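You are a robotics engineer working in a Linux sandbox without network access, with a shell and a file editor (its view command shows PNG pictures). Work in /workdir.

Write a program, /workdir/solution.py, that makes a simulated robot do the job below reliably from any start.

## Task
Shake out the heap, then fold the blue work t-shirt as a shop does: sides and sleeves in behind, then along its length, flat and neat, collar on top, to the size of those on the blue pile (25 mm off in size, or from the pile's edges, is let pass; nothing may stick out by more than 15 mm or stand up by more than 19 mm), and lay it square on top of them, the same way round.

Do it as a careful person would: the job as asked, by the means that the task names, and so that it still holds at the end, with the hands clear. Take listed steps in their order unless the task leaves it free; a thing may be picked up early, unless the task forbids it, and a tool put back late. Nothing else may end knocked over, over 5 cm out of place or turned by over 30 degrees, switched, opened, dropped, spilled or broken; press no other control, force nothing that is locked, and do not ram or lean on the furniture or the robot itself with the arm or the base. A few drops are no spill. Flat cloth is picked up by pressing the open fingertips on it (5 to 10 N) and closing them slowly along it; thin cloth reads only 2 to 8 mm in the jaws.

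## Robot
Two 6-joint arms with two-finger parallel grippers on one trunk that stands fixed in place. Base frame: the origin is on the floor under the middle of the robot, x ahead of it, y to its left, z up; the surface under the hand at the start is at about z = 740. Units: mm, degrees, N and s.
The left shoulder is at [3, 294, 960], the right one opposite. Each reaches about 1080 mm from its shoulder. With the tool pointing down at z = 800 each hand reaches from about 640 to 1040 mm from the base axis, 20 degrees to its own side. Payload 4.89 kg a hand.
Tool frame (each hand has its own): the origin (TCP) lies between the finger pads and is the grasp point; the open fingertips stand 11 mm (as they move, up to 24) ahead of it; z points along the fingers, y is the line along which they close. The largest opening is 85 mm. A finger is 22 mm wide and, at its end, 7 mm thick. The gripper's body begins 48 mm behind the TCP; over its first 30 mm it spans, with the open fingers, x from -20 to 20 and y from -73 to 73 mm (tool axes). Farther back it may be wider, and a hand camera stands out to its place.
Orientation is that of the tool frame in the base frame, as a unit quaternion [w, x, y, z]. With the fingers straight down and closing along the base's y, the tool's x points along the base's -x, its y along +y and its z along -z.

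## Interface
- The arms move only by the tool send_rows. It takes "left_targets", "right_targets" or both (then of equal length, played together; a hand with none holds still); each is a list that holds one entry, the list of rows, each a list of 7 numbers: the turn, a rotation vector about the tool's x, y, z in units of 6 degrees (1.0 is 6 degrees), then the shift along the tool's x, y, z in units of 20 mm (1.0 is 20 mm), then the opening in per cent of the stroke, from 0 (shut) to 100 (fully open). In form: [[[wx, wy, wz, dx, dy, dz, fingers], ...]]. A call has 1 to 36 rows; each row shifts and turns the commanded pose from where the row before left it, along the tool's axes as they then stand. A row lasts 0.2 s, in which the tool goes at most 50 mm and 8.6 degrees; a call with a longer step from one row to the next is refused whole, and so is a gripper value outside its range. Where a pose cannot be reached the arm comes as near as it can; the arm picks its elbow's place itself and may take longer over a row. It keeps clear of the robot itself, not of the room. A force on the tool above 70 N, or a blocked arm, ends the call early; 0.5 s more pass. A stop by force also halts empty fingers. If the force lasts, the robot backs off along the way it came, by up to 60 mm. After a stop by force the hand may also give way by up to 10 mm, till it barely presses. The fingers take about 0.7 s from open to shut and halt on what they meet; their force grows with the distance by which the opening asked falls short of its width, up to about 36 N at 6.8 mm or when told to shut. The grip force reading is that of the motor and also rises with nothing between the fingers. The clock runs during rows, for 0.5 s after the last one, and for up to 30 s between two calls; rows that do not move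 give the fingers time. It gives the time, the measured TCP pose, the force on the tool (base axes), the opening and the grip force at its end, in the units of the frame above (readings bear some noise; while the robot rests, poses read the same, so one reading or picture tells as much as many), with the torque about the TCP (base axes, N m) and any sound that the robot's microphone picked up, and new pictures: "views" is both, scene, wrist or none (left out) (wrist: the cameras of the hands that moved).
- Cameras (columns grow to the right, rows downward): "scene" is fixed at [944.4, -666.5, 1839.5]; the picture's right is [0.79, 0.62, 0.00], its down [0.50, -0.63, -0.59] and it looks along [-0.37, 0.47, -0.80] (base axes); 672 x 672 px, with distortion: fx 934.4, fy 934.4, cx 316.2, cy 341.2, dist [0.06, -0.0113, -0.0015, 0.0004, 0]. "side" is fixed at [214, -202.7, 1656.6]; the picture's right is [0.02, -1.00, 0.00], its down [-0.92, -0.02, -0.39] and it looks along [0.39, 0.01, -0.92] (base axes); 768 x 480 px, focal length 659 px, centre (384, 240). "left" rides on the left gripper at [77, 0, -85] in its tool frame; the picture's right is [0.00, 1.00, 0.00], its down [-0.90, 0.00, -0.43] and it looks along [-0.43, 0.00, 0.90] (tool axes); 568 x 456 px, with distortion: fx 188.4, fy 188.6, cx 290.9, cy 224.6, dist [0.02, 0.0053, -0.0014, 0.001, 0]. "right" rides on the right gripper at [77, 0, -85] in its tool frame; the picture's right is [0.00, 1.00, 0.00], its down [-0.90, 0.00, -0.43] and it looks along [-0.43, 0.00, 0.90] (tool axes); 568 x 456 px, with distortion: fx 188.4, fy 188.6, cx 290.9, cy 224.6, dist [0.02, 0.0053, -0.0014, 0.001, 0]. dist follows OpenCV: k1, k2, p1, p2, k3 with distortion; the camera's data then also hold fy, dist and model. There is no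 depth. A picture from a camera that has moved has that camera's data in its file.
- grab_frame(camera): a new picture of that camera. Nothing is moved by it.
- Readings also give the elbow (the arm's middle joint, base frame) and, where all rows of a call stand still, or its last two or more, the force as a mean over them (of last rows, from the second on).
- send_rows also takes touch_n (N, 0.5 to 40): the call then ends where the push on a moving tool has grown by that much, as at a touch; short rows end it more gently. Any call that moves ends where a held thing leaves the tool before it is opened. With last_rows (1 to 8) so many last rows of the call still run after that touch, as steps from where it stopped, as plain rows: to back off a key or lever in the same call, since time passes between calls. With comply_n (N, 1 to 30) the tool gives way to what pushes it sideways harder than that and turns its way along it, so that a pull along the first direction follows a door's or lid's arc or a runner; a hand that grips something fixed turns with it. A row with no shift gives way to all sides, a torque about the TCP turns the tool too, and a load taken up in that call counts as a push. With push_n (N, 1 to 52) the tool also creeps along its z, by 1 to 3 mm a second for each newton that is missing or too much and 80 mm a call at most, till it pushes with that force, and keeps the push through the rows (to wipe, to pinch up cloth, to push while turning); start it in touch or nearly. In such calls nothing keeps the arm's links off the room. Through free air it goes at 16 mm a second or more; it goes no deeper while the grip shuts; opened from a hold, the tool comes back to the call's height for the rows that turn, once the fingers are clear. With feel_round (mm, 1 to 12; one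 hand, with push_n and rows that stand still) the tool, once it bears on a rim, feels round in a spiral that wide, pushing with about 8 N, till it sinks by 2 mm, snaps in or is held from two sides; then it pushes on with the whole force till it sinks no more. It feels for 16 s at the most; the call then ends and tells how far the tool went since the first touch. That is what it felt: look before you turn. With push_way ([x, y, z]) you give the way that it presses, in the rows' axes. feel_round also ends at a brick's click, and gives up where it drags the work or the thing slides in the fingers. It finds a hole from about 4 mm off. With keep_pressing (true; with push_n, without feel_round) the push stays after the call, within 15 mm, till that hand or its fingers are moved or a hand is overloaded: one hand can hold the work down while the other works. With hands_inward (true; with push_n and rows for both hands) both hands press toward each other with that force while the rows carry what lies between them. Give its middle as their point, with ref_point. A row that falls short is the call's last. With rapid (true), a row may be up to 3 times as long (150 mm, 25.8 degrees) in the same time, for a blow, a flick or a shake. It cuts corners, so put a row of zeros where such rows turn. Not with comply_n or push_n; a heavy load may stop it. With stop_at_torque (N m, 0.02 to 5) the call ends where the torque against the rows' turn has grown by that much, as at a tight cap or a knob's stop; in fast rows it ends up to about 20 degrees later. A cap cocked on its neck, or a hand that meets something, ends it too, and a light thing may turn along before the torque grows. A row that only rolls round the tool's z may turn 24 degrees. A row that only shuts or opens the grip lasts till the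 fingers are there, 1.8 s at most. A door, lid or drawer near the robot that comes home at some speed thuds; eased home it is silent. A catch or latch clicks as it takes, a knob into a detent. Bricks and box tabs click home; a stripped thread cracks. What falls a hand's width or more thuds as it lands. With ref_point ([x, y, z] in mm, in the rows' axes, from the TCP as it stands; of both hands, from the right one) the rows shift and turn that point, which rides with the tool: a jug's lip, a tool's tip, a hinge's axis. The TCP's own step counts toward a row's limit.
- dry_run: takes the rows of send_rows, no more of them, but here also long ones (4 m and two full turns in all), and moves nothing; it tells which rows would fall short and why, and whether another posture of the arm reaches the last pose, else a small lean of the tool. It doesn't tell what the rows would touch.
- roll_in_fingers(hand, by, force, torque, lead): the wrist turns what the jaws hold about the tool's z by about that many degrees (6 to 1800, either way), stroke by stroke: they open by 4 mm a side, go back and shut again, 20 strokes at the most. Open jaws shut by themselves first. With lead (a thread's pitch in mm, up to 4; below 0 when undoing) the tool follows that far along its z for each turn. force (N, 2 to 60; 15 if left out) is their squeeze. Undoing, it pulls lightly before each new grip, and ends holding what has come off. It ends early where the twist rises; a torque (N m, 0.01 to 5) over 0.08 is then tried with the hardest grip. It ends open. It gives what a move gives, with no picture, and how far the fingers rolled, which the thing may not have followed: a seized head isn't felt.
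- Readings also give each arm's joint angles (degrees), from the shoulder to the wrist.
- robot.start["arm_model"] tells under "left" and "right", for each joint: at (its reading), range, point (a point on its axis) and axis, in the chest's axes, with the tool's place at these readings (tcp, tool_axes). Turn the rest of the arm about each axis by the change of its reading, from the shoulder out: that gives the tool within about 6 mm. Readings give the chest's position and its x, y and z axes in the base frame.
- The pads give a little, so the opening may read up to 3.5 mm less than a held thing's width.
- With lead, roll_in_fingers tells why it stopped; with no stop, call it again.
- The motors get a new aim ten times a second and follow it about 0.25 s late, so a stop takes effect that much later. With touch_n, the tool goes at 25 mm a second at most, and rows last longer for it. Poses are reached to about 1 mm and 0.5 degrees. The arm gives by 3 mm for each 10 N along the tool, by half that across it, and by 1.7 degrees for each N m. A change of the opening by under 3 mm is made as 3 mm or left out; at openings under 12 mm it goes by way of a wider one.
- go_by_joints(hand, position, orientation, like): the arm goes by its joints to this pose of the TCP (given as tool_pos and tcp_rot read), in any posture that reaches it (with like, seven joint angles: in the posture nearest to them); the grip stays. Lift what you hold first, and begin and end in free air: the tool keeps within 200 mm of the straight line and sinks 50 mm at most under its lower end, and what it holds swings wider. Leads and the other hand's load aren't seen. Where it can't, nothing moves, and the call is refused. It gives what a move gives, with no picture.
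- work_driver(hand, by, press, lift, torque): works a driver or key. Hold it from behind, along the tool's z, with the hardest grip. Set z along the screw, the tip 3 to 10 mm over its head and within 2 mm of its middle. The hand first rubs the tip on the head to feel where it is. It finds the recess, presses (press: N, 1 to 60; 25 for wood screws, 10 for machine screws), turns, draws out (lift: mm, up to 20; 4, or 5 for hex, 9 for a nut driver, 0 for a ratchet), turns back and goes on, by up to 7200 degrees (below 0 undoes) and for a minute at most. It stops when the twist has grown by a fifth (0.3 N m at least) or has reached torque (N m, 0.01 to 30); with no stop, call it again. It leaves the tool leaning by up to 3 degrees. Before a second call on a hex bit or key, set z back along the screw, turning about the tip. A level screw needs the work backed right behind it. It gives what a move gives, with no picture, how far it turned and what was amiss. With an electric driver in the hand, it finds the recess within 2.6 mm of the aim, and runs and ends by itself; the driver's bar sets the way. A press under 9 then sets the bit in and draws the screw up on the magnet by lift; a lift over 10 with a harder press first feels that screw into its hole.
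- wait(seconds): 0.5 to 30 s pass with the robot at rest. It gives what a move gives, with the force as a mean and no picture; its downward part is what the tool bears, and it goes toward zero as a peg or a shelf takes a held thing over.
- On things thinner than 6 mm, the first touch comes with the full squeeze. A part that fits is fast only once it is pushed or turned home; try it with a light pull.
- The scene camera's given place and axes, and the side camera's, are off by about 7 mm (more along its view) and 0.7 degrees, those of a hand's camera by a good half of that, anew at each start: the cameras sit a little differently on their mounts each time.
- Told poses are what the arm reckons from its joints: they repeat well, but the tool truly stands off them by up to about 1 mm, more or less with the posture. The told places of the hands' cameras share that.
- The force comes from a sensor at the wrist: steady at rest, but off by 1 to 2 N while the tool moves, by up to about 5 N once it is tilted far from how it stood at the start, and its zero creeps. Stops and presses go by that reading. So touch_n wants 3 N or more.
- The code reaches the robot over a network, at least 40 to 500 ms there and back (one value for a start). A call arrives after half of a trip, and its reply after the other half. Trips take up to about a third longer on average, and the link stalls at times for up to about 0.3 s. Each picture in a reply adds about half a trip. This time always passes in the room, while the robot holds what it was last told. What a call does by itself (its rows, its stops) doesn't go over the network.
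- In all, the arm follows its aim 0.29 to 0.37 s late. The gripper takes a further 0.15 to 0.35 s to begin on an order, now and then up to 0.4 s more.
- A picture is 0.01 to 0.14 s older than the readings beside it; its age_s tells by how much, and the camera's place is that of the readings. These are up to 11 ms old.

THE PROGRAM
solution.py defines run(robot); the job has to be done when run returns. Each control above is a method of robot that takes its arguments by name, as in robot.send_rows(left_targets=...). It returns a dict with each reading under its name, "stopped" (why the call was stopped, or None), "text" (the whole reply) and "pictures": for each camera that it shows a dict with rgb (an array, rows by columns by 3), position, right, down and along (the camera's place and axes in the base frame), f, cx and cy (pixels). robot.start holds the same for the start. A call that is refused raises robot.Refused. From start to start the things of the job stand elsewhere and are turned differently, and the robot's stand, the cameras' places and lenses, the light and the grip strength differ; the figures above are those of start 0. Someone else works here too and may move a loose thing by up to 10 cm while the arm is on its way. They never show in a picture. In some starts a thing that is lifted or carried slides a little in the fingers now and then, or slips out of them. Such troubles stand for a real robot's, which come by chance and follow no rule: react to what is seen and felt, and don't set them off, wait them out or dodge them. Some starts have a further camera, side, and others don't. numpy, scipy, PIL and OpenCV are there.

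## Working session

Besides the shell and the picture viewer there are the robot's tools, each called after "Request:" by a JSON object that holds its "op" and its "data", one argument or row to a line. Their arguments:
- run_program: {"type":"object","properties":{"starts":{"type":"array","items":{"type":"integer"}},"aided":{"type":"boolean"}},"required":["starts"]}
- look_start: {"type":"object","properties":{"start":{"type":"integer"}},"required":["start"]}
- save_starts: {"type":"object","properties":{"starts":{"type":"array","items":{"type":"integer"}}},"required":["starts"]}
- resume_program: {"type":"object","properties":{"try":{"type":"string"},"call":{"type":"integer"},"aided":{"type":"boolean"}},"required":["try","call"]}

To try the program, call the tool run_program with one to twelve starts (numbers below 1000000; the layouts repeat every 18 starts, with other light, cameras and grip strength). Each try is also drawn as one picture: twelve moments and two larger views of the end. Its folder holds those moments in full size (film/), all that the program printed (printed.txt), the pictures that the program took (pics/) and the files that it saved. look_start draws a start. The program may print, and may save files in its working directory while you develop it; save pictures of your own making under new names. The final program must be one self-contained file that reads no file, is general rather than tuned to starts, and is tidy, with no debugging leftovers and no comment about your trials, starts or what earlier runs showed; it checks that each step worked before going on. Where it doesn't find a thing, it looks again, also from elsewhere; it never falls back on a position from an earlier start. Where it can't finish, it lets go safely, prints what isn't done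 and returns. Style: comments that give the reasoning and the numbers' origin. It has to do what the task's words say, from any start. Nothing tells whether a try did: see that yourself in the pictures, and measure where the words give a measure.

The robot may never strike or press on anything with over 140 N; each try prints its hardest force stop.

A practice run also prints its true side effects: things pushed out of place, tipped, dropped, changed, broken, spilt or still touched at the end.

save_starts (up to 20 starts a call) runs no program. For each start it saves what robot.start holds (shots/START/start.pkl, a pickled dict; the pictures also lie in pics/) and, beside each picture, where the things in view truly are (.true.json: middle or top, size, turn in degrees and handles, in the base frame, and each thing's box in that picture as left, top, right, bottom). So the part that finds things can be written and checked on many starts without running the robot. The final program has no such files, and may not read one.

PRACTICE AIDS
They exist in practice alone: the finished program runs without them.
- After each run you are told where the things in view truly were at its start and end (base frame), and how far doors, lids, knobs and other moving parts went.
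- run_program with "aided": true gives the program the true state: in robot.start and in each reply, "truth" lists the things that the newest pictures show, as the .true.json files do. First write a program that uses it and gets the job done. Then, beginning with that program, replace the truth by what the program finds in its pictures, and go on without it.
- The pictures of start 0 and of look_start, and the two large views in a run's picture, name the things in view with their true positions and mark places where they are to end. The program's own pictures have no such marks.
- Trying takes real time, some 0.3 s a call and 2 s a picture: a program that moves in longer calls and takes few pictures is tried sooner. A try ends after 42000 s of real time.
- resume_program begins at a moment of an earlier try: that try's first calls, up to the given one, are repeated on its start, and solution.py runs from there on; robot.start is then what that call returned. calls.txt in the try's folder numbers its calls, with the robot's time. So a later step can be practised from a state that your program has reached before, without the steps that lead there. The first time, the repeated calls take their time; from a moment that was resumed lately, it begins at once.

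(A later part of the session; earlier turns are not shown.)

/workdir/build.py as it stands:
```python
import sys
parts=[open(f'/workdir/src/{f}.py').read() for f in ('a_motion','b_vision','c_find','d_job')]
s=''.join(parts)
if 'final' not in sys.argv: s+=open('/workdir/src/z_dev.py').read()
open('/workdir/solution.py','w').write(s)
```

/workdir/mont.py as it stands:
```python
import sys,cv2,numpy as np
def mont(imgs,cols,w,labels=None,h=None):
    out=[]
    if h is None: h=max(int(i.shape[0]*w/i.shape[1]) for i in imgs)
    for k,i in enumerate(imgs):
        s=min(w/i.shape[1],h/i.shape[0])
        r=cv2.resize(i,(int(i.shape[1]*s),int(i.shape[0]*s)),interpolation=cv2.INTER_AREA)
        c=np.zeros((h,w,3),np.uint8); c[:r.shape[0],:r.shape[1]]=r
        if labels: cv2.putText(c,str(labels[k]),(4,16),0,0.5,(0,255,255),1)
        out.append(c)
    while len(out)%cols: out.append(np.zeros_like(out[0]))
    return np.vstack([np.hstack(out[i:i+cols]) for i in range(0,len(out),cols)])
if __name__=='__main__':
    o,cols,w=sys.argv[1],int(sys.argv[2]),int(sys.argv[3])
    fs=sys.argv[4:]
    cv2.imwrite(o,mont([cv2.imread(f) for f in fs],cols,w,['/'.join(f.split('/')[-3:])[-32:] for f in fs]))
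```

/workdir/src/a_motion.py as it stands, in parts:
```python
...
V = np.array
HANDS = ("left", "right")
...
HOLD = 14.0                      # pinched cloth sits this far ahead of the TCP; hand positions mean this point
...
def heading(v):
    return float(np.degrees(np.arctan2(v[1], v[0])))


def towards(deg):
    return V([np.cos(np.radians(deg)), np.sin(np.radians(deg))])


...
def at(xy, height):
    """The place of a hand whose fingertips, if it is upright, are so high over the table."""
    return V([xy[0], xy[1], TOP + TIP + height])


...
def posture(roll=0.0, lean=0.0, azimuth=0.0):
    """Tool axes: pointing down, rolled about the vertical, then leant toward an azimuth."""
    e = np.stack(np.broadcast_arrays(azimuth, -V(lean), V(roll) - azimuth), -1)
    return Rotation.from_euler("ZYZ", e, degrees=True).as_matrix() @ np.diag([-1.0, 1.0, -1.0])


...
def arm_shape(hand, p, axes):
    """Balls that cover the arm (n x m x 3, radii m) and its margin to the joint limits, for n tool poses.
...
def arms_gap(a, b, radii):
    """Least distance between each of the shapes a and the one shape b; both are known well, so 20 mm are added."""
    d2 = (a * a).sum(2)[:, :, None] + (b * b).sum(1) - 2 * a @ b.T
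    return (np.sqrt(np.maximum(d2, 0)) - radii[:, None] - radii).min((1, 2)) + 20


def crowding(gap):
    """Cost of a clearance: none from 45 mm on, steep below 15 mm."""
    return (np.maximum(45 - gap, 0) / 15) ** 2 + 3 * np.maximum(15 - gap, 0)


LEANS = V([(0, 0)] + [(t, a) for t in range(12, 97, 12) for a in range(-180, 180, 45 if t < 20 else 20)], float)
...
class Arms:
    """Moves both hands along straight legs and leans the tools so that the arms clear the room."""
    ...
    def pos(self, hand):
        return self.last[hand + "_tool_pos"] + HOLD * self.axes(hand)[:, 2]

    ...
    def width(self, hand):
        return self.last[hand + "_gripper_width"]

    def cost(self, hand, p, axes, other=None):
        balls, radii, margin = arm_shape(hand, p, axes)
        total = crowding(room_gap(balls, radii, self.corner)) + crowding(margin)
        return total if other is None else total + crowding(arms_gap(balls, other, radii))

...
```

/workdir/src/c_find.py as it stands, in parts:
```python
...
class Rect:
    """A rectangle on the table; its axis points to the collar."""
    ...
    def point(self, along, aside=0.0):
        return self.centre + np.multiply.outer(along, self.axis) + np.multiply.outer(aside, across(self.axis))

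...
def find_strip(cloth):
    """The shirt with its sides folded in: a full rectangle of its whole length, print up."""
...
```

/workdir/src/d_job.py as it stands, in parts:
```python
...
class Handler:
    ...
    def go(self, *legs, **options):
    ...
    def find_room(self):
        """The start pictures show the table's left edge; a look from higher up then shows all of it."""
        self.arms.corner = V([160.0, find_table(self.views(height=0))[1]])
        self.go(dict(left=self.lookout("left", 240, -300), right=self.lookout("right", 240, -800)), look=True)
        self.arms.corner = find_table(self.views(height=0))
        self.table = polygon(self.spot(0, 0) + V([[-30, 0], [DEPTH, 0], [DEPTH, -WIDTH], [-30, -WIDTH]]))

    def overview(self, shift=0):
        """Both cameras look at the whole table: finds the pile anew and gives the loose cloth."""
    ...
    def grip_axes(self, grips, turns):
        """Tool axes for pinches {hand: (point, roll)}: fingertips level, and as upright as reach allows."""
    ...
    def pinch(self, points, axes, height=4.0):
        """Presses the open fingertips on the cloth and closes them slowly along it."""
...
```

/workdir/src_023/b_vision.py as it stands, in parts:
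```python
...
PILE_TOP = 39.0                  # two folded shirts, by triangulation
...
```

```bash
cd /workdir && for s in 22 29 30 34; do echo "######## $s"; awk '/===== fold_length/{f=1} f' runs/024_start$s/log.txt | grep -v truth | cut -c1-210 | head -48 | tail -32; done; cat v/t2.py | head -20
```

```text
######## 22
     real 41 clock 156.8  
      left [  85.7 -373.7    5. ] err [ 1.4 -0.3  0.1] F [0.3, 0.3, 5.3] w 4.4 20.1
      right [ 227.1 -367.7    3.6] err [-0.7 -0.5 -1.4] F [-0.9, 0.3, 5.2] w 3.6 32.2
  -- rows 38 {'room': 83, 'limits': 89, 'arms': 45} lean {'left': 48, 'right': 24}
     real 213 clock 167.1  
      left [ 405.8 -736.6  416.2] err [ 2.   0.5 -2.8] F [-1.8, -1.9, -0.8] w 4.0 19.0
      right [ 404.4 -884.6  414.1] err [-0.3 -1.9 -4.9] F [-1.4, 1.5, -0.3] w 3.2 31.6
  -- rows 23 {'room': 61, 'limits': 63, 'arms': 53} lean {'left': 44, 'right': 24}
     real 125 clock 172.7  
      left [  46.1 -740.    61.5] err [ 0.3 -0.4  0.5] F [0.6, -0.2, -0.1] w 4.0 19.1
      right [  46.5 -885.6   61.2] err [-0.3 -0.4  0.2] F [-0.7, 0.5, -0.1] w 3.2 31.7
  -- rows 25 {'room': 86, 'limits': 50, 'arms': 4} lean {'left': 10, 'right': 24}
     real 64 clock 175.6 stopped in row 8 (left hand): the arm was blocked (arm near the other arm); the commanded pose is now the measured one ['left hand out of reach, approached as far as the arm can: row 7 
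      left [  19.5 -739.9   69. ] err [-199.5 -489.9 -457. ] F [-0.9, 0.4, -0.2] w 26.0 0.1
      right [  19.7 -885.5   68.3] err [  18.2    0.4 -102.9] F [-2.0, 0.2, -0.4] w 26.4 0.1
===== put_down 05:39:07
  -- rows 8 {'room': 96, 'limits': 53, 'arms': 25} lean {'left': 0, 'right': 24}
     real 10 clock 177.7  ['left hand out of reach, approached as far as the arm can: row 5 (row 5: the arm would meet the other arm; short by 10.0 mm and 0.0 degrees)']
      left [  20.2 -739.9   78.8] err [   0.7    0.  -100.2] F [-0.9, -0.1, -0.7] w 26.0 0.1
      right [  20.1 -885.2   88.3] err [  0.4   0.3 -90. ] F [-2.0, 0.2, -0.3] w 26.4 0.0
  -- rows 20 {'room': 103, 'limits': 63, 'arms': 48} lean {'left': 10, 'right': 21}
     real 4 clock 182.8  
      left [ 218.1 -248.7  526.1] err [-0.9  1.3  0.1] F [-0.3, 0.0, 0.4] w 50.0 0.1
      right [ 218.6 -831.6  526.1] err [-0.4 -1.6  0.1] F [0.1, 0.2, -0.6] w 50.4 0.1
OVERVIEW 7 corner [272. 428.] pile [ 538.4 -396.1] 88.8 325 267 area 23620.0 hem None
===== spread 05:39:22
HOVER {'left': (array([  90.7, -866.7]), 75)}
  -- rows 18 {'room': 156, 'limits': 60, 'arms': 120} lean {'left': 7}
     real 4 clock 187.9  
      left [ 134.  -829.5   84.8] err [ 2.5 -3.3  0.8] F [-0.4, -0.3, -1.1] w 44.1 0.0
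      right [ 218.6 -831.6  526.1] err  F [0.4, 0.5, -0.7] w 50.4 0.0
===== put_down 05:39:26
######## 29
     real 43 clock 155.7  
      left [  88.3 -418.7    4.7] err [ 1.1 -0.3 -0.3] F [0.9, -0.8, 3.1] w 6.5 12.0
      right [ 253.  -417.2    5.5] err [ 1.2 -0.2  0.5] F [0.6, -0.1, 3.4] w 5.2 27.8
  -- rows 38 {'room': 42, 'limits': 37, 'arms': 46} lean {'left': 48, 'right': 12}
     real 216 clock 165.4  
      left [ 402.9 -801.9  416.3] err [ 1.1 -0.  -2.7] F [-0.2, -1.9, 0.5] w 4.9 43.2
      right [ 407.8 -969.   417.5] err [ 3.1  1.6 -1.5] F [0.0, 0.5, -0.5] w 4.9 26.6
  -- rows 25 {'room': 31, 'limits': 18, 'arms': 5} lean {'left': 48, 'right': 72}
     real 103 clock 170.2  ['left hand out of reach, approached as far as the arm can: row 19 (row 19: the arm would meet the other arm; short by 9.0 mm and 0.0 degrees)', "right hand out of reach, approached a
      left [ 116.1 -805.9  112.9] err [72.2  2.2 59.9] F [0.3, -0.8, 0.1] w 4.3 44.2
      right [ 115.  -975.2  114.7] err [68.2  1.6 61.7] F [1.6, 0.6, 0.0] w 4.0 44.0
  -- rows 26 {'room': 49, 'limits': 20, 'arms': -75} lean {'left': 36, 'right': 51}
     real 43 clock 172.3 stopped in row 5 (left hand): the arm was blocked (arm near the other arm); the commanded pose is now the measured one ['left hand out of reach, approached as far as the arm can: row 5 
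      left [ 116.3 -805.8  112.6] err [-102.7 -555.8 -413.4] F [0.0, -0.4, 0.5] w 25.6 0.1
      right [ 115.2 -974.8  114.5] err [  20.3    0.8 -110.2] F [1.8, 0.8, -0.5] w 25.9 0.1
===== put_down 05:38:19
  -- rows 8 {'room': 49, 'limits': 20, 'arms': -58} lean {'left': 12, 'right': 51}
     real 36 clock 174.2 stopped in row 6 (left hand): the arm was blocked (arm near the other arm); the commanded pose is now the measured one ['left hand out of reach, approached as far as the arm can: row 5 
      left [ 116.  -805.1  112.6] err [  -0.3    0.7 -110. ] F [-0.1, 0.3, 0.4] w 25.6 0.1
      right [ 115.5 -973.9  115.4] err [   0.2    0.9 -109.1] F [1.4, 1.5, -0.1] w 25.9 0.1
===== put_down 05:38:55
  -- rows 8 {'room': 50, 'limits': 20, 'arms': -58} lean {'left': 12, 'right': 51}
     real 18 clock 176.1 stopped in row 6 (left hand): the arm was blocked (arm near the other arm); the commanded pose is now the measured one ['left hand out of reach, approached as far as the arm can: row 5 
      left [ 116.  -805.1  112.7] err [   0.     0.  -109.9] F [0.1, 0.5, 0.0] w 25.6 0.1
      right [ 115.7 -973.8  116.2] err [   0.2    0.1 -109.2] F [1.7, 1.0, 0.0] w 25.9 0.1
  -- rows 19 {'room': 58, 'limits': 26, 'arms': 1} lean {'left': 10, 'right': 44}
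     real 15 clock 177.1 stopped in row 1 (left hand): the arm was blocked (arm near the other arm); the commanded pose is now the measured one ['left hand out of reach, approached as far as the arm can: row 1 
      left [ 117.3 -805.1  111.7] err [ -32.7 -695.1 -414.3] F [4.7, 0.2, -4.5] w 39.2 0.0
      right [ 115.3 -974.6  115.9] err [ -72.7  -85.  -304.1] F [0.8, 1.0, -0.4] w 52.0 0.1
Traceback (most recent call last):
  File "solution.py", line 1080, in run
    final_look(job)
######## 30
     real 44 clock 148.5  
      left [  82.8 -412.7    5.7] err [ 0.7 -0.9  0.7] F [0.9, -1.0, 2.9] w 4.8 20.9
      right [ 242.1 -413.     5.6] err [0.3 0.2 0.6] F [0.4, -0.1, 3.8] w 7.9 16.6
  -- rows 38 {'room': 88, 'limits': 26, 'arms': 39} lean {'left': 84, 'right': 12}
     real 223 clock 157.8  
      left [ 399.3 -778.7  418.6] err [-1.6 -0.5 -0.4] F [6.9, 0.3, -5.5] w 4.8 20.9
      right [ 408.  -940.3  417.9] err [ 1.6  1.1 -1.1] F [-0.3, 1.8, -0.8] w 6.7 13.8
  -- rows 24 {'room': 18, 'limits': 24, 'arms': 39} lean {'left': 76, 'right': 84}
     real 141 clock 163.5  
      left [  43.4 -790.1   53.8] err [0.3 0.1 0.8] F [1.8, 0.2, 1.4] w 4.3 20.5
      right [  46.9 -954.5   54.4] err [-1.7 -1.1  1.4] F [-0.3, 0.6, 3.0] w 5.3 20.9
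  -- rows 24 {'room': 20, 'limits': 30, 'arms': 4} lean {'left': 24, 'right': 84}
     real 60 clock 166.0 stopped in row 6 (left hand): the arm was blocked (arm near the other arm); the commanded pose is now the measured one ['left hand out of reach, approached as far as the arm can: row 5 
      left [  42.8 -789.1   54.5] err [-176.2 -539.1 -471.5] F [0.1, 1.2, -0.6] w 26.4 0.0
      right [  46.8 -953.6   56. ] err [  19.9    1.5 -108.5] F [-1.1, -0.2, 2.8] w 25.9 0.1
===== put_down 05:38:44
  -- rows 8 {'room': 22, 'limits': 29, 'arms': 11} lean {'left': 24, 'right': 84}
     real 52 clock 168.7  ['left hand out of reach, approached as far as the arm can: row 5 (row 5: the arm would meet the other arm; short by 18.0 mm and 0.0 degrees)']
      left [  42.7 -789.7   55.5] err [  -0.1   -0.6 -109. ] F [0.6, 0.4, -0.6] w 26.4 0.2
      right [  46.5 -955.2   75.7] err [ -0.3  -1.5 -90.2] F [-0.9, 0.0, 2.6] w 25.9 0.2
  -- rows 20 {'room': 53, 'limits': 36, 'arms': 35} lean {'left': 24, 'right': 80}
     real 44 clock 171.2  ['right hand out of reach, approached as far as the arm can: row 1 (row 1: the arm would meet the other arm; short by 28.0 mm and 8.0 degrees)']
      left [  52.  -759.7   82.1] err [-167.  -509.7 -443.9] F [0.4, 0.5, -1.3] w 50.4 0.0
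      right [  46.9 -955.1   75.7] err [-172.1 -125.1 -450.3] F [-0.3, -0.8, 3.1] w 49.9 0.1
===== put_down 05:40:20
  -- rows 8 {'room': 42, 'limits': 30, 'arms': 35} lean {'left': 24, 'right': 84}
     real 61 clock 175.2  ["right hand out of reach, approached as far as the arm can: row 7 (row 7: the arm would meet the robot's body; short by 35.0 mm and 0.0 degrees)"]
      left [  52.2 -759.3  154.6] err [  0.2   0.4 -37.5] F [0.5, 0.4, -1.3] w 45.1 0.1
      right [  46.9 -954.8  114. ] err [ -0.    0.3 -71.7] F [-0.2, -0.2, 2.8] w 45.1 0.1
  -- rows 17 {'room': 61, 'limits': 40, 'arms': 39} lean {'left': 20, 'right': 80}
     real 3 clock 176.8  ["right hand out of reach, approached as far as the arm can: row 1 (row 1: the arm would meet the robot's body; short by 30.0 mm and 7.0 degrees)"]
      left [  63.8 -725.3  179.3] err [-155.2 -475.3 -346.7] F [0.6, -0.1, -1.0] w 50.4 0.0
######## 34
     real 34 clock 172.3  
      left [  87.3 -407.4    5.1] err [ 0.3 -1.2  0.1] F [1.5, -0.2, 3.7] w 6.1 11.6
      right [ 247.2 -407.1    4.7] err [ 0.6 -0.  -0.3] F [-2.5, -0.5, 4.7] w 6.8 8.3
  -- rows 38 {'room': 58, 'limits': 74, 'arms': 49} lean {'left': 60, 'right': 12}
     real 156 clock 181.5  
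      left [ 411.1 -811.9  419.1] err [-1.6  1.3  0.1] F [3.5, -3.4, -3.4] w 5.1 20.7
      right [ 427.4 -973.   420.4] err [1.8 3.6 1.4] F [-0.7, 0.6, -1.1] w 4.8 20.6
  -- rows 23 {'room': 3, 'limits': 24, 'arms': 43} lean {'left': 56, 'right': 72}
     NEAR right right row 22 ball 19 3 [ -173.4 -1093.1   886.7]
===== put_down 05:42:29
  -- rows 28 {'room': 52, 'limits': 58, 'arms': 105} lean {'left': 54, 'right': 9}
     real 56 clock 185.0 stopped in row 14 (left hand): the held thing left the tool; the commanded pose is now the measured one ['stopped in row 14 (left hand): the held thing left the tool; the commanded pose
      left [ 460.2 -335.8  467.6] err [ 330.2 -115.8  407.6] F [1.5, -0.5, 0.1] w 0.0 17.1
      right [ 463.6 -624.8  469.3] err [333.6 -84.8 409.3] F [-1.0, 0.0, -1.9] w 4.8 21.0
===== put_down 05:43:26
  -- rows 8 {'room': 76, 'limits': -33, 'arms': 174} lean {'left': 12, 'right': 0}
     real 35 clock 188.2  ['left hand out of reach, approached as far as the arm can: row 8 (row 8: joint 3 at its end (1 is at the shoulder); short by 10.0 mm and 0.0 degrees)', 'right hand out of reach, appro
      left [ 459.5 -335.6  567.7] err [-0.7  0.2 -9.9] F [0.9, 0.3, 1.1] w 44.9 0.1
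      right [ 463.  -625.1  562. ] err [ -0.6  -0.3 -17.3] F [-1.0, -0.5, -0.2] w 44.9 0.0
  -- rows 9 {'room': 105, 'limits': 41, 'arms': 205} lean {'left': 12, 'right': 10}
     real 3 clock 190.9  
      left [ 219.5 -249.9  525.7] err [ 0.5  0.1 -0.3] F [0.2, -0.2, 1.2] w 50.0 0.0
      right [ 219.8 -830.7  525.8] err [ 0.8 -0.7 -0.2] F [-0.5, 0.0, -0.4] w 50.7 0.3
OVERVIEW 8 corner [230. 396.] pile [ 456.6 -514.1] 4.6 345 275 area 42508.0 hem None
===== spread 05:44:03
HOVER {'left': (array([ 396.3, -720. ]), -46)}
  -- rows 15 {'room': 164, 'limits': 47, 'arms': 204} lean {'left': 7}
     real 3 clock 195.1  
      left [ 395.9 -678.8  164.7] err [0.2 0.6 0.7] F [0.8, 0.4, 0.1] w 43.9 0.0
      right [ 218.9 -830.1  526.5] err  F [-0.2, -0.2, -0.4] w 50.7 0.1
PINCH {'left': (array([ 396.7, -718.4]), -46)}
  -- rows 5 {'room': 75, 'limits': 25, 'arms': 218} lean {'left': 6}
from vt import *
import time
TAB={0:(274,338),1:(372,543),2:(188,550),3:(324,496),4:(268,443),5:(274,345),6:(373,540),7:(276,347),8:(320,545),9:(274,442),10:(326,493),11:(222,391),12:(228,295),13:(322,502),14:(222,491),15:(274,436),16:(230,390),17:(373,545)}
PIL={0:(537,-450,-95),1:(619,-309,-92),2:(409,-303,-94),3:(555,-354,-89),4:(496,-375,-90),5:(530,-496,-88),6:(629,-303,-95),7:(541,-549,-102),8:(590,-349,-77),9:(523,-349,-87),10:(578,-330,-80),11:(439,-493,-89),12:(446,-572,-87),13:(577,-324,-83),14:(468,-309,-96),15:(516,-371,-98),16:(465,-510,-86),17:(627,-258,-99)}
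def table(c): return polygon(V(c)+V([[-30,0],[DEPTH,0],[DEPTH,-WIDTH],[-30,-WIDTH]]))
def margin(c,tip):
    depth = ndimage.distance_transform_edt(c.any & morph(c.mask, cv2.MORPH_DILATE, 50)); b=(ndimage.distance_transform_edt(depth < 0.6 * depth.max()) * CELL)[c.mask]
    return round(b.max()),round(b[np.linalg.norm(c.points-tip,axis=1)>70].max())
if __name__=='__main__':
  ims=[]
  for i in range(18):
    A=survey(i,'b'); t=time.time()
    hid={h:own_outline(A,h) for h in HANDS}
    reg=table(TAB[i])
    top=Cloth([View(A.last['pictures']['right'],hid['right'],30)],reg)
    p=find_pile(top)
    vs=[View(A.last['pictures'][h],hid[h],3) for h in HANDS]
    c=Cloth(vs,reg,p); tip,out=find_lobe(c); t=time.time()-t
    tr=A.last['truth'][0]
    print(i,'pile err',p.centre-PIL[i][:2],round(heading(p.axis)-PIL[i][2]-90,1),round(p.length),round(p.width),'ink',(top.ink&polygon(p.corners())).sum()*4,p.local(top.print_centre(polygon(p.corners()))),'lobe err',tip-tr['own_corners'][2][:2],'margin',margin(c,tip),'hem',find_hem(c),'strip',find_strip(c),round(t,2))
```

```bash
cd /workdir && python v/end.py 024 19 23 24 26 30 35
```

```text
024_start19 top 45.0 mid [-19, -10, 13] neck [175, -26, 2] corners [[142, 152, 12], [-178, 125, 8], [-190, -123, 13], [142, -164, 11]] own [[81, 87, 18], [80, -125, 3], [112, -63, 1], [117, 29, 1]]
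024_start23 top 43.0 mid [-13, -3, 15] neck [170, 15, 3] corners [[139, -164, -1], [159, 150, 4], [-172, 124, 15], [-177, -125, 13]] own [[97, 54, 12], [94, -107, 10], [76, -56, 1], [72, -16, 4]]
024_start24 top 45.0 mid [-21, -2, 14] neck [174, -4, 2] corners [[142, 150, 13], [-185, 133, 23], [-185, -121, 11], [144, -147, 3]] own [[71, 66, 19], [78, -113, 9], [92, -42, 1], [87, 16, 5]]
024_start26 top 42.0 mid [-16, -15, 14] neck [189, -21, -1] corners [[159, -164, -10], [159, 140, 19], [-183, 118, 9], [-183, -136, 22]] own [[80, 50, 5], [67, -108, 3], [96, -43, 10], [111, -2, 4]]
024_start30 top 43.0 mid [-17, -7, 16] neck [159, 2, 2] corners [[159, -143, 4], [149, 135, 32], [-185, 116, 24], [-179, -134, 18]] own [[91, 71, 6], [98, -91, 4], [83, -30, 9], [80, -3, 10]]
024_start35 top 39.0 mid [-14, -7, 14] neck [176, -15, 2] corners [[165, 132, 18], [-172, 131, 18], [-193, -118, 23], [153, -160, 13]] own [[98, 60, 8], [88, -86, 8], [72, -30, 9], [91, -16, 11]]
```

View /workdir/v/e.png

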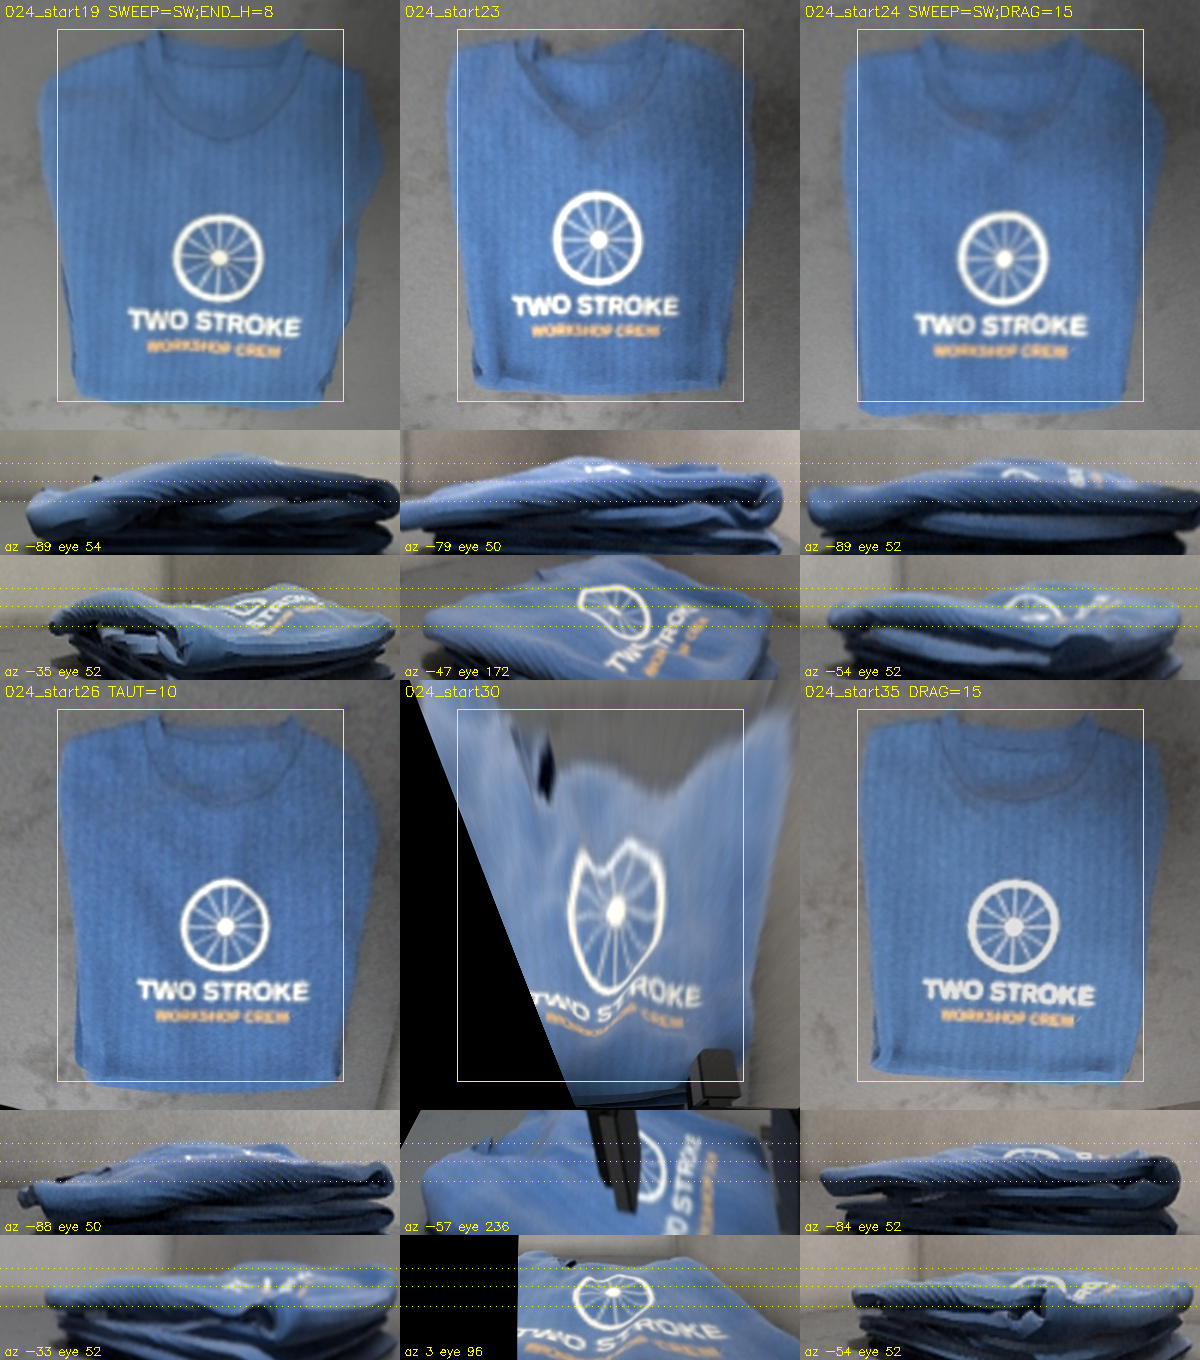

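```bash
cd /workdir && python v/strip.py 024 2>&1 | cut -c1-200; for s in 18 21 22 27 35 26; do echo "## $s"; awk '/===== fold_length/{f=1} f' runs/024_start$s/log.txt | grep -v truth | sed -n 7,19p | cut -c1-120 | grep -v real; done
```

```text
024_start18  W246 print-7 neck+9 hem +41 -26 pinch +70 -78 w 3.1 3.5 | hang w 2.7 3.1 neck [-19.  35.] hem [  88. -125.] sl [-81.  37.]
024_start19  W249 print-12 neck-0 hem +56 -25 pinch +75 -76 w 6.5 5.2 | hang w 3.9 4.4 neck [10. -5.] hem [  69. -111.] sl [-56.   2.]
024_start21  W259 print-16 neck+4 hem +60 -23 pinch +79 -78 w 4.3 3.5 | hang w 3.5 2.4 neck [-11.  52.] hem [ 108. -142.] sl [-66.  70.]
024_start22  W238 print-20 neck-7 hem +37 -28 pinch +68 -74 w 4.4 3.6 | hang w 4.0 3.2 neck [10.  5.] hem [  78. -106.] sl [-119.   14.]
024_start23  W251 print-1 neck+11 hem +36 -31 pinch +81 -78 w 5.5 6.0 | hang w 4.8 5.5 neck [-11.   6.] hem [ 61. -93.] sl [-37. -13.]
024_start24  W259 print-14 neck-4 hem +56 -39 pinch +79 -84 w 7.1 7.8 | hang w 5.9 4.7 neck [26. 15.] hem [  61. -102.] sl [-39.  -5.]
024_start26  W254 print-15 neck-6 hem +47 -46 pinch +80 -72 w 5.6 5.6 | hang w 5.3 5.3 neck [ 26. -14.] hem [  57. -103.] sl [-37.  -5.]
024_start27  W253 print-9 neck-1 hem +56 -36 pinch +71 -72 w 3.6 6.0 | hang w 3.1 4.1 neck [ -1. -20.] hem [101. -97.] sl [-21.  -3.]
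024_start29  W254 print-5 neck+3 hem +52 -35 pinch +80 -84 w 6.5 5.2 | hang w 4.9 4.9 neck [-6.  2.] hem [  50. -119.] sl [-35.  -5.]
024_start30  W258 print-13 neck-6 hem +65 -53 pinch +77 -82 w 5.3 7.9 | hang w 4.8 6.7 neck [11. 20.] hem [ 74. -79.] sl [-6.  4.]
024_start34  W253 print-4 neck+1 hem +49 -54 pinch +81 -79 w 6.5 6.8 | hang w 5.1 4.8 neck [-6. -5.] hem [  63. -116.] sl [-50. -23.]
024_start35  W256 print-6 neck-1 hem +54 -38 pinch +76 -88 w 6.1 5.8 | hang w 4.7 4.3 neck [20.  4.] hem [ 60. -78.] sl [-20. -14.]
## 18
PINCH {'left': (array([  94.9, -349.8]), 0), 'right': (array([ 240.9, -349.4]), 0)}
  -- rows 5 {'room': 77, 'limits': 120, 'arms': 39} lean {'left': 6, 'right': 6}
      left [  94.1 -350.1    5.1] err [-0.  -0.2  0.1] F [0.6, -0.2, 1.7] w 44.5 0.0
      right [ 241.7 -349.8    5. ] err [-0.  -0.4  0. ] F [0.4, 0.4, 0.9] w 44.1 0.1
  -- send {'push_n': 8.0}
      left [  94.9 -350.9    4.6] err [ 0.9 -1.  -0.4] F [0.3, -1.9, 11.7] w 3.1 33.5
      right [ 242.7 -349.7    4.5] err [ 1.  -0.3 -0.5] F [-1.4, -1.1, 9.6] w 3.5 33.8
  -- send {}
      left [  94.5 -350.5    5.1] err [ 0.4 -0.7  0.2] F [1.6, -1.1, 5.3] w 3.1 33.9
      right [ 242.6 -349.7    5. ] err [ 0.9 -0.3  0. ] F [-0.1, -0.6, 4.1] w 3.1 34.0
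## 21
PINCH {'left': (array([  94.9, -389. ]), 1), 'right': (array([ 250.9, -385.9]), 1)}
  -- rows 5 {'room': 77, 'limits': 99, 'arms': 53} lean {'left': 6, 'right': 6}
      left [  94.9 -389.     4.9] err [ 0.8  0.1 -0.1] F [-0.5, 0.1, 0.8] w 44.0 0.2
      right [ 252.  -386.3    4.8] err [ 0.3 -0.4 -0.2] F [0.4, 0.2, 0.3] w 44.0 0.1
  -- send {'push_n': 8.0}
      left [  95.8 -389.5    4.7] err [ 1.8 -0.5 -0.3] F [0.9, 0.9, 7.9] w 4.3 13.2
      right [ 252.2 -386.7    4.5] err [ 0.5 -0.8 -0.5] F [1.4, -1.4, 9.1] w 3.5 3.3
  -- send {}
      left [  95.4 -389.5    5.3] err [ 1.3 -0.5  0.4] F [-0.2, 0.4, 2.7] w 3.5 28.5
      right [ 252.  -386.2    4.9] err [ 0.3 -0.3 -0.1] F [0.5, -1.2, 3.7] w 2.4 28.3
## 22
PINCH {'left': (array([  85.1, -373.3]), 2), 'right': (array([ 227. , -367.2]), 2)}
  -- rows 5 {'room': 77, 'limits': 95, 'arms': 39} lean {'left': 6, 'right': 6}
      left [  84.9 -373.5    5.5] err [ 0.7 -0.1  0.5] F [-0.3, -0.1, 0.2] w 44.8 0.0
      right [ 226.8 -367.6    5.1] err [-1.  -0.4  0.1] F [-0.6, 0.5, -0.1] w 44.5 0.1
  -- send {'push_n': 8.0}
      left [  85.8 -374.     4.5] err [ 1.5 -0.6 -0.4] F [0.0, 0.8, 10.6] w 4.4 20.8
      right [ 227.2 -367.6    3.3] err [-0.6 -0.4 -1.7] F [-1.8, -0.8, 11.2] w 3.6 18.1
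  -- send {}
      left [  85.7 -373.7    5. ] err [ 1.4 -0.3  0.1] F [0.3, 0.3, 5.3] w 4.4 20.1
      right [ 227.1 -367.7    3.6] err [-0.7 -0.5 -1.4] F [-0.9, 0.3, 5.2] w 3.6 32.2
## 27
PINCH {'left': (array([  95.4, -358.5]), 0), 'right': (array([ 236.4, -358.4]), 0)}
  -- rows 5 {'room': 77, 'limits': 94, 'arms': 38} lean {'left': 6, 'right': 6}
      left [  94.9 -358.8    5. ] err [ 0.3 -0.3  0. ] F [-0.3, -0.3, 0.3] w 44.9 0.1
      right [ 237.2 -357.5    5.4] err [-0.   0.9  0.4] F [-0.9, -0.1, 0.4] w 43.9 0.0
  -- send {'push_n': 8.0}
      left [  95.7 -358.5    4.7] err [ 1.1  0.  -0.3] F [-0.1, -0.6, 6.9] w 3.6 22.7
      right [ 237.6 -356.8    4.7] err [ 0.3  1.6 -0.3] F [-0.8, -0.2, 10.7] w 6.0 12.1
  -- send {}
      left [  95.2 -358.8    5.5] err [ 0.6 -0.3  0.5] F [0.9, -0.4, 2.0] w 3.6 23.3
      right [ 237.4 -357.5    5.4] err [0.1 0.9 0.4] F [-0.2, 1.0, 4.8] w 4.8 22.5
## 35
PINCH {'left': (array([  92.3, -356.9]), 0), 'right': (array([ 255.3, -355.9]), 0)}
  -- rows 4 {'room': 76, 'limits': 86, 'arms': 46} lean {'left': 6, 'right': 0}
      left [  91.4 -357.4    5.1] err [-0.  -0.5  0.1] F [1.0, 0.1, 1.3] w 43.6 0.1
      right [ 255.3 -355.6    5. ] err [0.  0.3 1. ] F [-0.1, 0.1, 0.8] w 43.9 0.1
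  -- send {'push_n': 8.0}
      left [  92.5 -357.1    4.6] err [ 1.1 -0.2 -0.4] F [1.4, -0.2, 7.8] w 6.1 19.5
      right [ 256.5 -355.8    4.8] err [1.2 0.1 0.8] F [0.2, -0.7, 9.1] w 5.8 26.0
  -- send {}
      left [  92.  -356.6    5.1] err [0.6 0.3 0.1] F [1.6, -0.4, 4.2] w 6.1 19.1
      right [ 256.1 -355.9    5. ] err [0.8 0.  1. ] F [0.6, -0.7, 5.3] w 4.7 42.8
## 26
PINCH {'left': (array([  84.9, -425.8]), 1), 'right': (array([ 235.9, -423.1]), 1)}
  -- rows 5 {'room': 77, 'limits': 91, 'arms': 48} lean {'left': 6, 'right': 6}
      left [  84.4 -425.3    5.2] err [0.4 0.5 0.2] F [0.4, -0.3, 1.5] w 44.9 0.0
      right [ 236.3 -423.3    5.1] err [-0.4 -0.2  0.1] F [0.6, 0.4, 0.5] w 43.9 0.0
  -- send {'push_n': 8.0}
      left [  85.3 -426.2    4.4] err [ 1.2 -0.4 -0.6] F [0.7, -0.2, 9.6] w 5.6 23.4
      right [ 237.1 -421.9    4.8] err [ 0.4  1.2 -0.2] F [0.1, 1.6, 10.6] w 5.6 25.9
  -- send {}
      left [  85.2 -425.9    5.1] err [ 1.1 -0.1  0.1] F [0.8, -0.6, 3.6] w 5.6 23.9
      right [ 236.9 -422.6    5.4] err [0.1 0.4 0.4] F [1.1, 1.0, 5.1] w 5.6 26.2
```

```bash
cd /workdir && tail -22 runs/024_start21/calls.txt | cut -c1-120; grep -n "OVERVIEW\|=====" runs/024_start21/log.txt | cut -c1-200; grep -B6 "OVERVIEW 6" runs/024_start21/log.txt | grep clock; ls runs/024_start21
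```

```text
38 144.0 s send_rows
39 146.2 s send_rows
40 149.6 s send_rows
41 151.1 s send_rows
42 159.2 s send_rows
43 160.5 s send_rows
44 168.7 s send_rows
45 172.9 s send_rows
46 176.4 s send_rows
47 181.7 s send_rows
48 183.9 s send_rows
49 186.6 s send_rows
50 188.7 s send_rows
51 197.0 s send_rows
52 198.3 s send_rows
53 203.8 s send_rows
54 210.3 s send_rows
55 213.6 s send_rows
56 218.3 s send_rows
57 220.1 s send_rows
58 228.0 s send_rows
59 229.7 s send_rows
14:OVERVIEW 1 corner [326. 486.] pile [ 543.6 -360.7] 0.7 342 272 area 37704.0 hem None
15:===== spread 04:51:55
66:===== shake_and_lay 05:04:40
115:===== shake_and_lay 05:16:29
152:OVERVIEW 5 corner [326. 486.] pile [ 543.9 -362.4] 0.0 342 269 area 207044.0 hem [array([830., 198.]), array([ 830., -226.])]
153:===== lay_flat 05:24:52
201:OVERVIEW 6 corner [326. 486.] pile [ 543.1 -361.5] 0.8 343 272 area 318428.0 hem [array([1002.,  242.]), array([ 926., -204.])] ('body', array([ 319.7, -408.1]), 170.0, 480)
202:===== fold_sides 05:31:40
245:OVERVIEW 7 corner [326. 486.] pile [ 544.6 -356. ] 0.1 342 282 area 168860.0 hem None ('strip', array([ 172.9, -339.5]), 91.1, 259)
246:===== fold_length 05:39:21
     real 4 clock 138.6  
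calls.txt
film
film.png
log.txt
look01_over.png
look02_loose.png
look03_loose.png
look04_loose.png
look05_over.png
look06_over.png
look07_over.png
pics
printed.txt
solution.py
state01_hover.pkl
state01_over.pkl
state02_hover.pkl
state02_loose.pkl
state03_hover.pkl
state03_loose.pkl
state04_loose.pkl
state05_hover.pkl
state05_over.pkl
state06_hover.pkl
state06_over.pkl
state07_hover.pkl
state07_over.pkl
state08_diag.pkl
state08_end.pkl
state08_side.pkl
variant.py
```

```bash
cd /workdir && sed -n 33,39p runs/024_start21/calls.txt; grep -A8 "===== fold_length" runs/024_start21/log.txt | grep clock
mkdir -p queue; cat > queue/21_a.py <<'E'
SRC='024'
def experiment(job):
    global PINCH,PRESS,CLOSE_ROWS
    cloth=job.overview(); strip=find_strip(cloth)
    for along,PINCH,PRESS,CLOSE_ROWS in ((-48,64.,8.,6),(-135,44.,8.,4),(-215,44.,14.,4),(-290,44.,8.,9)):
        pts={h:strip.point(along,s*78) for h,s in zip(HANDS,(1,-1))}
        axes=job.grip_axes({h:(pts[h],heading(strip.axis)-90) for h in HANDS},(0,))
        job.pinch(pts,axes,6.0); w=[job.arms.width(h) for h in HANDS]
        job.go({h:dict(p=job.arms.pos(h)+(0,0,12),axes=axes[h]) for h in HANDS})
        print(along,PINCH,PRESS,CLOSE_ROWS,w,[job.arms.width(h) for h in HANDS])
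        job.holding=set()
        job.go(dict({h:dict(open=PINCH) for h in HANDS},rows=3),{h:dict(p=job.arms.pos(h)+(0,0,50),axes=axes[h]) for h in HANDS})
    job.overview()
final_look=lambda job: None
E
python build.py
```

```text
33 122.2 s send_rows
34 124.6 s send_rows
35 130.1 s send_rows
36 134.8 s send_rows
37 138.6 s send_rows
38 144.0 s send_rows
39 146.2 s send_rows
     real 4 clock 181.7  
```

Request:
{"op": "resume_program", "data": {
  "try": "024_start21",
  "call": 46,
  "aided": true
}}

```text
start 21: the program ran to its end; ended at 227 s after 22 calls; force stops 0; side effects: none; picture: runs/025_start21/film.png
truly, at the start (base frame, mm): blue work t-shirt middle [557.0, 41.0, 780.0], its own corners (two of the hem, then the upper outer ends) [[440.0, 61.0, 742.0], [570.0, 59.0, 742.0], [445.0, -54.0, 741.0], [490.0, 117.0, 741.0]], the middle of its top edge [687.0, 3.0, 745.0], 13% lying open; folded blue work t-shirt middle [555.0, -354.0, 769.0], turned -89.0 degrees; folded blue work t-shirt middle [561.0, -361.0, 749.0], turned -92.0 degrees
truly, at the end (base frame, mm): blue work t-shirt middle [494.0, 158.0, 748.0], its own corners (two of the hem, then the upper outer ends) [[454.0, -160.0, 742.0], [543.0, -158.0, 742.0], [439.0, 294.0, 747.0], [540.0, 314.0, 750.0]], the middle of its top edge [492.0, 450.0, 742.0], 47% lying open
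-48 64.0 8.0 6 [6.8, 7.3] [5.1, 6.8]
-135 44.0 8.0 4 [3.5, 3.5] [3.5, 3.5]
-215 44.0 14.0 4 [4.1, 6.5] [4.1, 6.5]
-290 44.0 8.0 9 [3.2, 3.2] [2.7, 3.2]
[]
```

```bash
cd /workdir && for s in 18 19 21 22 23 24 26 27 29 30 34 35; do echo -n "$s: "; for st in lay_flat fold_sides; do awk "/===== $st/{f=1} f" runs/024_start$s/log.txt | grep -A3 "send {}" | head -4 | grep -o " w [0-9.]*" | tr -d '\n'; echo -n " |"; done; echo; done
cat > v/t9.py <<'E'
import sys; sys.path.insert(0,'/workdir')
from vt import *
from v.t2 import TAB,PIL
A=Arms.__new__(Arms)
for i in (4,11,12,16,2,14,7,0):
    A.corner=V(TAB[i],float); pile=Rect(V(PIL[i][:2])+V([-10,-3]),towards(PIL[i][2]+89),343,273)
    for ahead,h in ((373,380),(175,183),(0,14)):
        m=pile.point(ahead+7-pile.length/2); sq=heading(pile.axis)+90
        P={hd:at(m+s*73*towards(sq),PILE_TOP+h) for hd,s in zip(HANDS,(1,-1))}
        ax=posture(sq-180,*LEANS.T); c={hd:A.cost(hd,P[hd],ax)+3.5*(1+ax[:,2,2]) for hd in HANDS}
        B={hd:arm_shape(hd,P[hd],ax) for hd in HANDS}
        G=V([arms_gap(B['right'][0],l,B['left'][1]) for l in B['left'][0]])
        T=crowding(G-15)+c['left'][:,None]+c['right']; l,r=np.unravel_index(T.argmin(),T.shape)
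        print(i,ahead,P['left'].round(),'L',LEANS[l],'R',LEANS[r],'gap',G[l,r].round(),'lim',B['left'][2][l].round(),B['right'][2][r].round(),'cost',T.min().round(1))
E
cat vt.py | head -20; python v/t9.py
```

```text
18:  w 3.9 w 3.1 | w 4.3 w 3.9 |
19:  w 3.1 w 2.9 | w 3.6 w 4.4 |
21:  w 5.1 w 3.2 | w 4.1 w 4.1 |
22:  w 5.1 w 3.2 | w 3.6 w 3.6 |
23:  w 4.3 w 3.6 | w 4.8 w 6.0 |
24:  w 4.3 w 3.1 | w 4.0 w 3.7 |
26:  w 5.3 w 3.6 | w 3.6 w 4.0 |
27:  w 3.6 w 4.1 | w 3.6 w 4.1 |
29:  w 5.2 w 3.2 | w 3.6 w 4.9 |
30:  w 4.1 w 3.6 | w 3.6 w 4.1 |
34:  w 3.7 w 3.1 | w 3.7 w 3.7 |
35:  w 3.2 w 3.2 | w 3.6 w 4.7 |
import sys,pickle,json,glob
sys.path.insert(0,'/workdir')
for f in ('a_motion','b_vision','c_find'): exec(open(f'/workdir/src/{f}.py').read())
from mont import mont
import geo
np.set_printoptions(precision=1,suppress=True,linewidth=170)
class R: pass
def arms_of(state):
    r=R(); r.start=state; return Arms(r)
def show(im):
    im=np.asarray(im)
    if im.ndim==2: im=np.dstack([im*255.]*3)
    return np.ascontiguousarray(np.clip(im,0,255).astype(np.uint8)[::-1,::-1,::-1])
def dot(im,xy,c=(255,255,0),r=3): cv2.circle(im,tuple(int(round(v)) for v in cell(xy)),r,c,-1)
def line(im,pts,c=(255,255,0),closed=True): cv2.polylines(im,[np.round(cell(V(pts))).astype(np.int32)],closed,c,1)
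def survey(i,n): return arms_of(pickle.load(open(glob.glob(f'/workdir/runs/01[78]_start{i}/{n}.pkl')[0],'rb')))
def crop(im,lo,hi):
    (c0,r0),(c1,r1)=cell(lo).astype(int),cell(hi).astype(int); return im[max(r0,0):r1,max(c0,0):c1]
def from_pics(prefix,op=48):
    import os
4 373 [ 696. -309. 1169.] L [ 48. -40.] R [0. 0.] gap 80.0 lim 100.0 210.0 cost 1.2
4 175 [ 498. -305.  972.] L [ 12. -90.] R [12. 90.] gap 65.0 lim 161.0 135.0 cost 0.2
4 0 [ 323. -302.  803.] L [0. 0.] R [ 24. 120.] gap 61.0 lim 210.0 52.0 cost 0.3
11 373 [ 638. -423. 1169.] L [ 60. -60.] R [0. 0.] gap 103.0 lim 70.0 210.0 cost 1.7
11 175 [ 440. -423.  972.] L [ 24. -60.] R [0. 0.] gap 62.0 lim 135.0 120.0 cost 0.3
11 0 [ 264. -423.  803.] L [  24. -140.] R [ 24. 160.] gap 55.0 lim 139.0 59.0 cost 0.7
12 373 [ 642. -495. 1169.] L [ 84. -60.] R [0. 0.] gap 105.0 lim -9.0 210.0 cost 89.2
12 175 [ 444. -502.  972.] L [ 36. -60.] R [0. 0.] gap 83.0 lim 81.0 137.0 cost 0.7
12 0 [ 269. -508.  803.] L [  36. -140.] R [12. 90.] gap 66.0 lim 63.0 60.0 cost 0.7
16 373 [ 659. -429. 1169.] L [ 60. -60.] R [0. 0.] gap 103.0 lim 36.0 210.0 cost 2.1
16 175 [ 462. -440.  972.] L [ 24. -60.] R [0. 0.] gap 62.0 lim 88.0 133.0 cost 0.3
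16 0 [ 287. -449.  803.] L [  24. -140.] R [ 12. 135.] gap 61.0 lim 127.0 54.0 cost 0.4
2 373 [ 613. -251. 1169.] L [ 24. -80.] R [  12. -135.] gap 53.0 lim 50.0 188.0 cost 0.6
2 175 [ 416. -234.  972.] L [  24. -120.] R [0. 0.] gap 63.0 lim 140.0 99.0 cost 0.3
2 0 [ 241. -219.  803.] L [ 24. -60.] R [  36. -180.] gap 61.0 lim 153.0 50.0 cost 1.0
14 373 [ 674. -265. 1169.] L [ 36. -80.] R [0. 0.] gap 86.0 lim 54.0 210.0 cost 0.7
14 175 [ 477. -241.  972.] L [  12. -135.] R [12. 90.] gap 60.0 lim 174.0 118.0 cost 0.2
14 0 [ 304. -219.  803.] L [ 12. -90.] R [ 24. 160.] gap 62.0 lim 190.0 49.0 cost 0.4
7 373 [ 751. -528. 1169.] L [ 84. -60.] R [ 12. -90.] gap 79.0 lim -189.0 172.0 cost 858.5
7 175 [ 558. -483.  972.] L [ 48. -60.] R [0. 0.] gap 86.0 lim 88.0 161.0 cost 1.2
7 0 [ 387. -444.  803.] L [ 12. -90.] R [12. 90.] gap 64.0 lim 92.0 63.0 cost 0.2
0 373 [ 742. -402. 1169.] L [ 84. -60.] R [0. 0.] gap 105.0 lim 15.0 166.0 cost 8.1
0 175 [ 545. -381.  972.] L [  24. -100.] R [0. 0.] gap 65.0 lim 59.0 150.0 cost 0.3
0 0 [ 371. -363.  803.] L [  12. -135.] R [12. 90.] gap 60.0 lim 175.0 45.0 cost 0.2
```

```bash
cd /workdir && cat > queue/12_a.py <<'E'
def experiment(job):
    A=job.arms; job.find_room(); rng=np.random.default_rng(1); out=[]
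    def path(T):
        S={}
        for h in HANDS:
            sp=Rotation.from_matrix(A.axes(h).T@T[h][1]).as_rotvec(); t=np.linspace(0,1,13)[1:]
            ax=A.axes(h)@Rotation.from_rotvec(np.outer(t,sp)).as_matrix()
            tcp=V(A.last[h+'_tool_pos'])+np.outer(t,T[h][0]-HOLD*T[h][1][:,2]-V(A.last[h+'_tool_pos']))
            S[h]=arm_shape(h,tcp+HOLD*ax[:,:,2],ax)
        return S
    for base,n in (((400,-400,900),130),((400,-520,900),130),((450,-250,900),90)):
        job.go(dict(left=dict(p=V(base)+(0,110,30.),roll=-90,open=0),right=dict(p=V(base)+(0,-110,30.),roll=-90,open=0)))
        k=0
        while k<n:
            m=V(base)+(rng.uniform(-170,30),rng.uniform(-70,70),rng.uniform(-100,60)); a=rng.uniform(60,85)
            T={h:(m+(0,s*a,0),posture(-90,rng.uniform(0,45),rng.uniform(-180,180))) for h,s in zip(HANDS,(1,-1))}
            S=path(T); g=V([arms_gap(x[None],y,S['left'][1])[0] for x,y in zip(S['left'][0],S['right'][0])])
            if not -5<g[-1]<65 or g.min()<g[-1]-2 or min(S[h][2].min() for h in HANDS)<0: continue
            k+=1
            rows={h+'_targets':[[[float(v) for v in (*Rotation.from_matrix(A.axes(h).T@T[h][1]).as_rotvec(degrees=True)/6,*(A.axes(h).T@(T[h][0]-HOLD*T[h][1][:,2]-V(A.last[h+'_tool_pos'])))/20,0)]]] for h in HANDS}
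            t=time.time(); r=job.robot.dry_run(**rows); out.append((T,r['text'],time.time()-t))
        pickle.dump(out,open('dry.pkl','wb'))
final_look=lambda job: None
E
python build.py
```

```text
(no output)
```

Request:
{"op": "run_program", "data": {
  "starts": [12],
  "aided": true
}}

```text
start 12: the program ran to its end; ended at 142 s after 354 calls; force stops 0; side effects: none; picture: runs/026_start12/film.png
truly, at the start (base frame, mm): blue work t-shirt middle [471.0, -233.0, 780.0], its own corners (two of the hem, then the upper outer ends) [[359.0, -273.0, 742.0], [474.0, -211.0, 742.0], [420.0, -371.0, 741.0], [376.0, -199.0, 741.0]], the middle of its top edge [603.0, -202.0, 745.0], 13% lying open; folded blue work t-shirt middle [446.0, -572.0, 769.0], turned -87.0 degrees; folded blue work t-shirt middle [451.0, -578.0, 749.0], turned -90.0 degrees
truly, at the end (base frame, mm): blue work t-shirt middle [471.0, -233.0, 780.0], its own corners (two of the hem, then the upper outer ends) [[359.0, -273.0, 742.0], [474.0, -211.0, 742.0], [420.0, -371.0, 741.0], [376.0, -199.0, 741.0]], the middle of its top edge [603.0, -202.0, 745.0], 13% lying open; folded blue work t-shirt middle [446.0, -572.0, 769.0], turned -87.0 degrees; folded blue work t-shirt middle [451.0, -578.0, 749.0], turned -90.0 degrees
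[]
```

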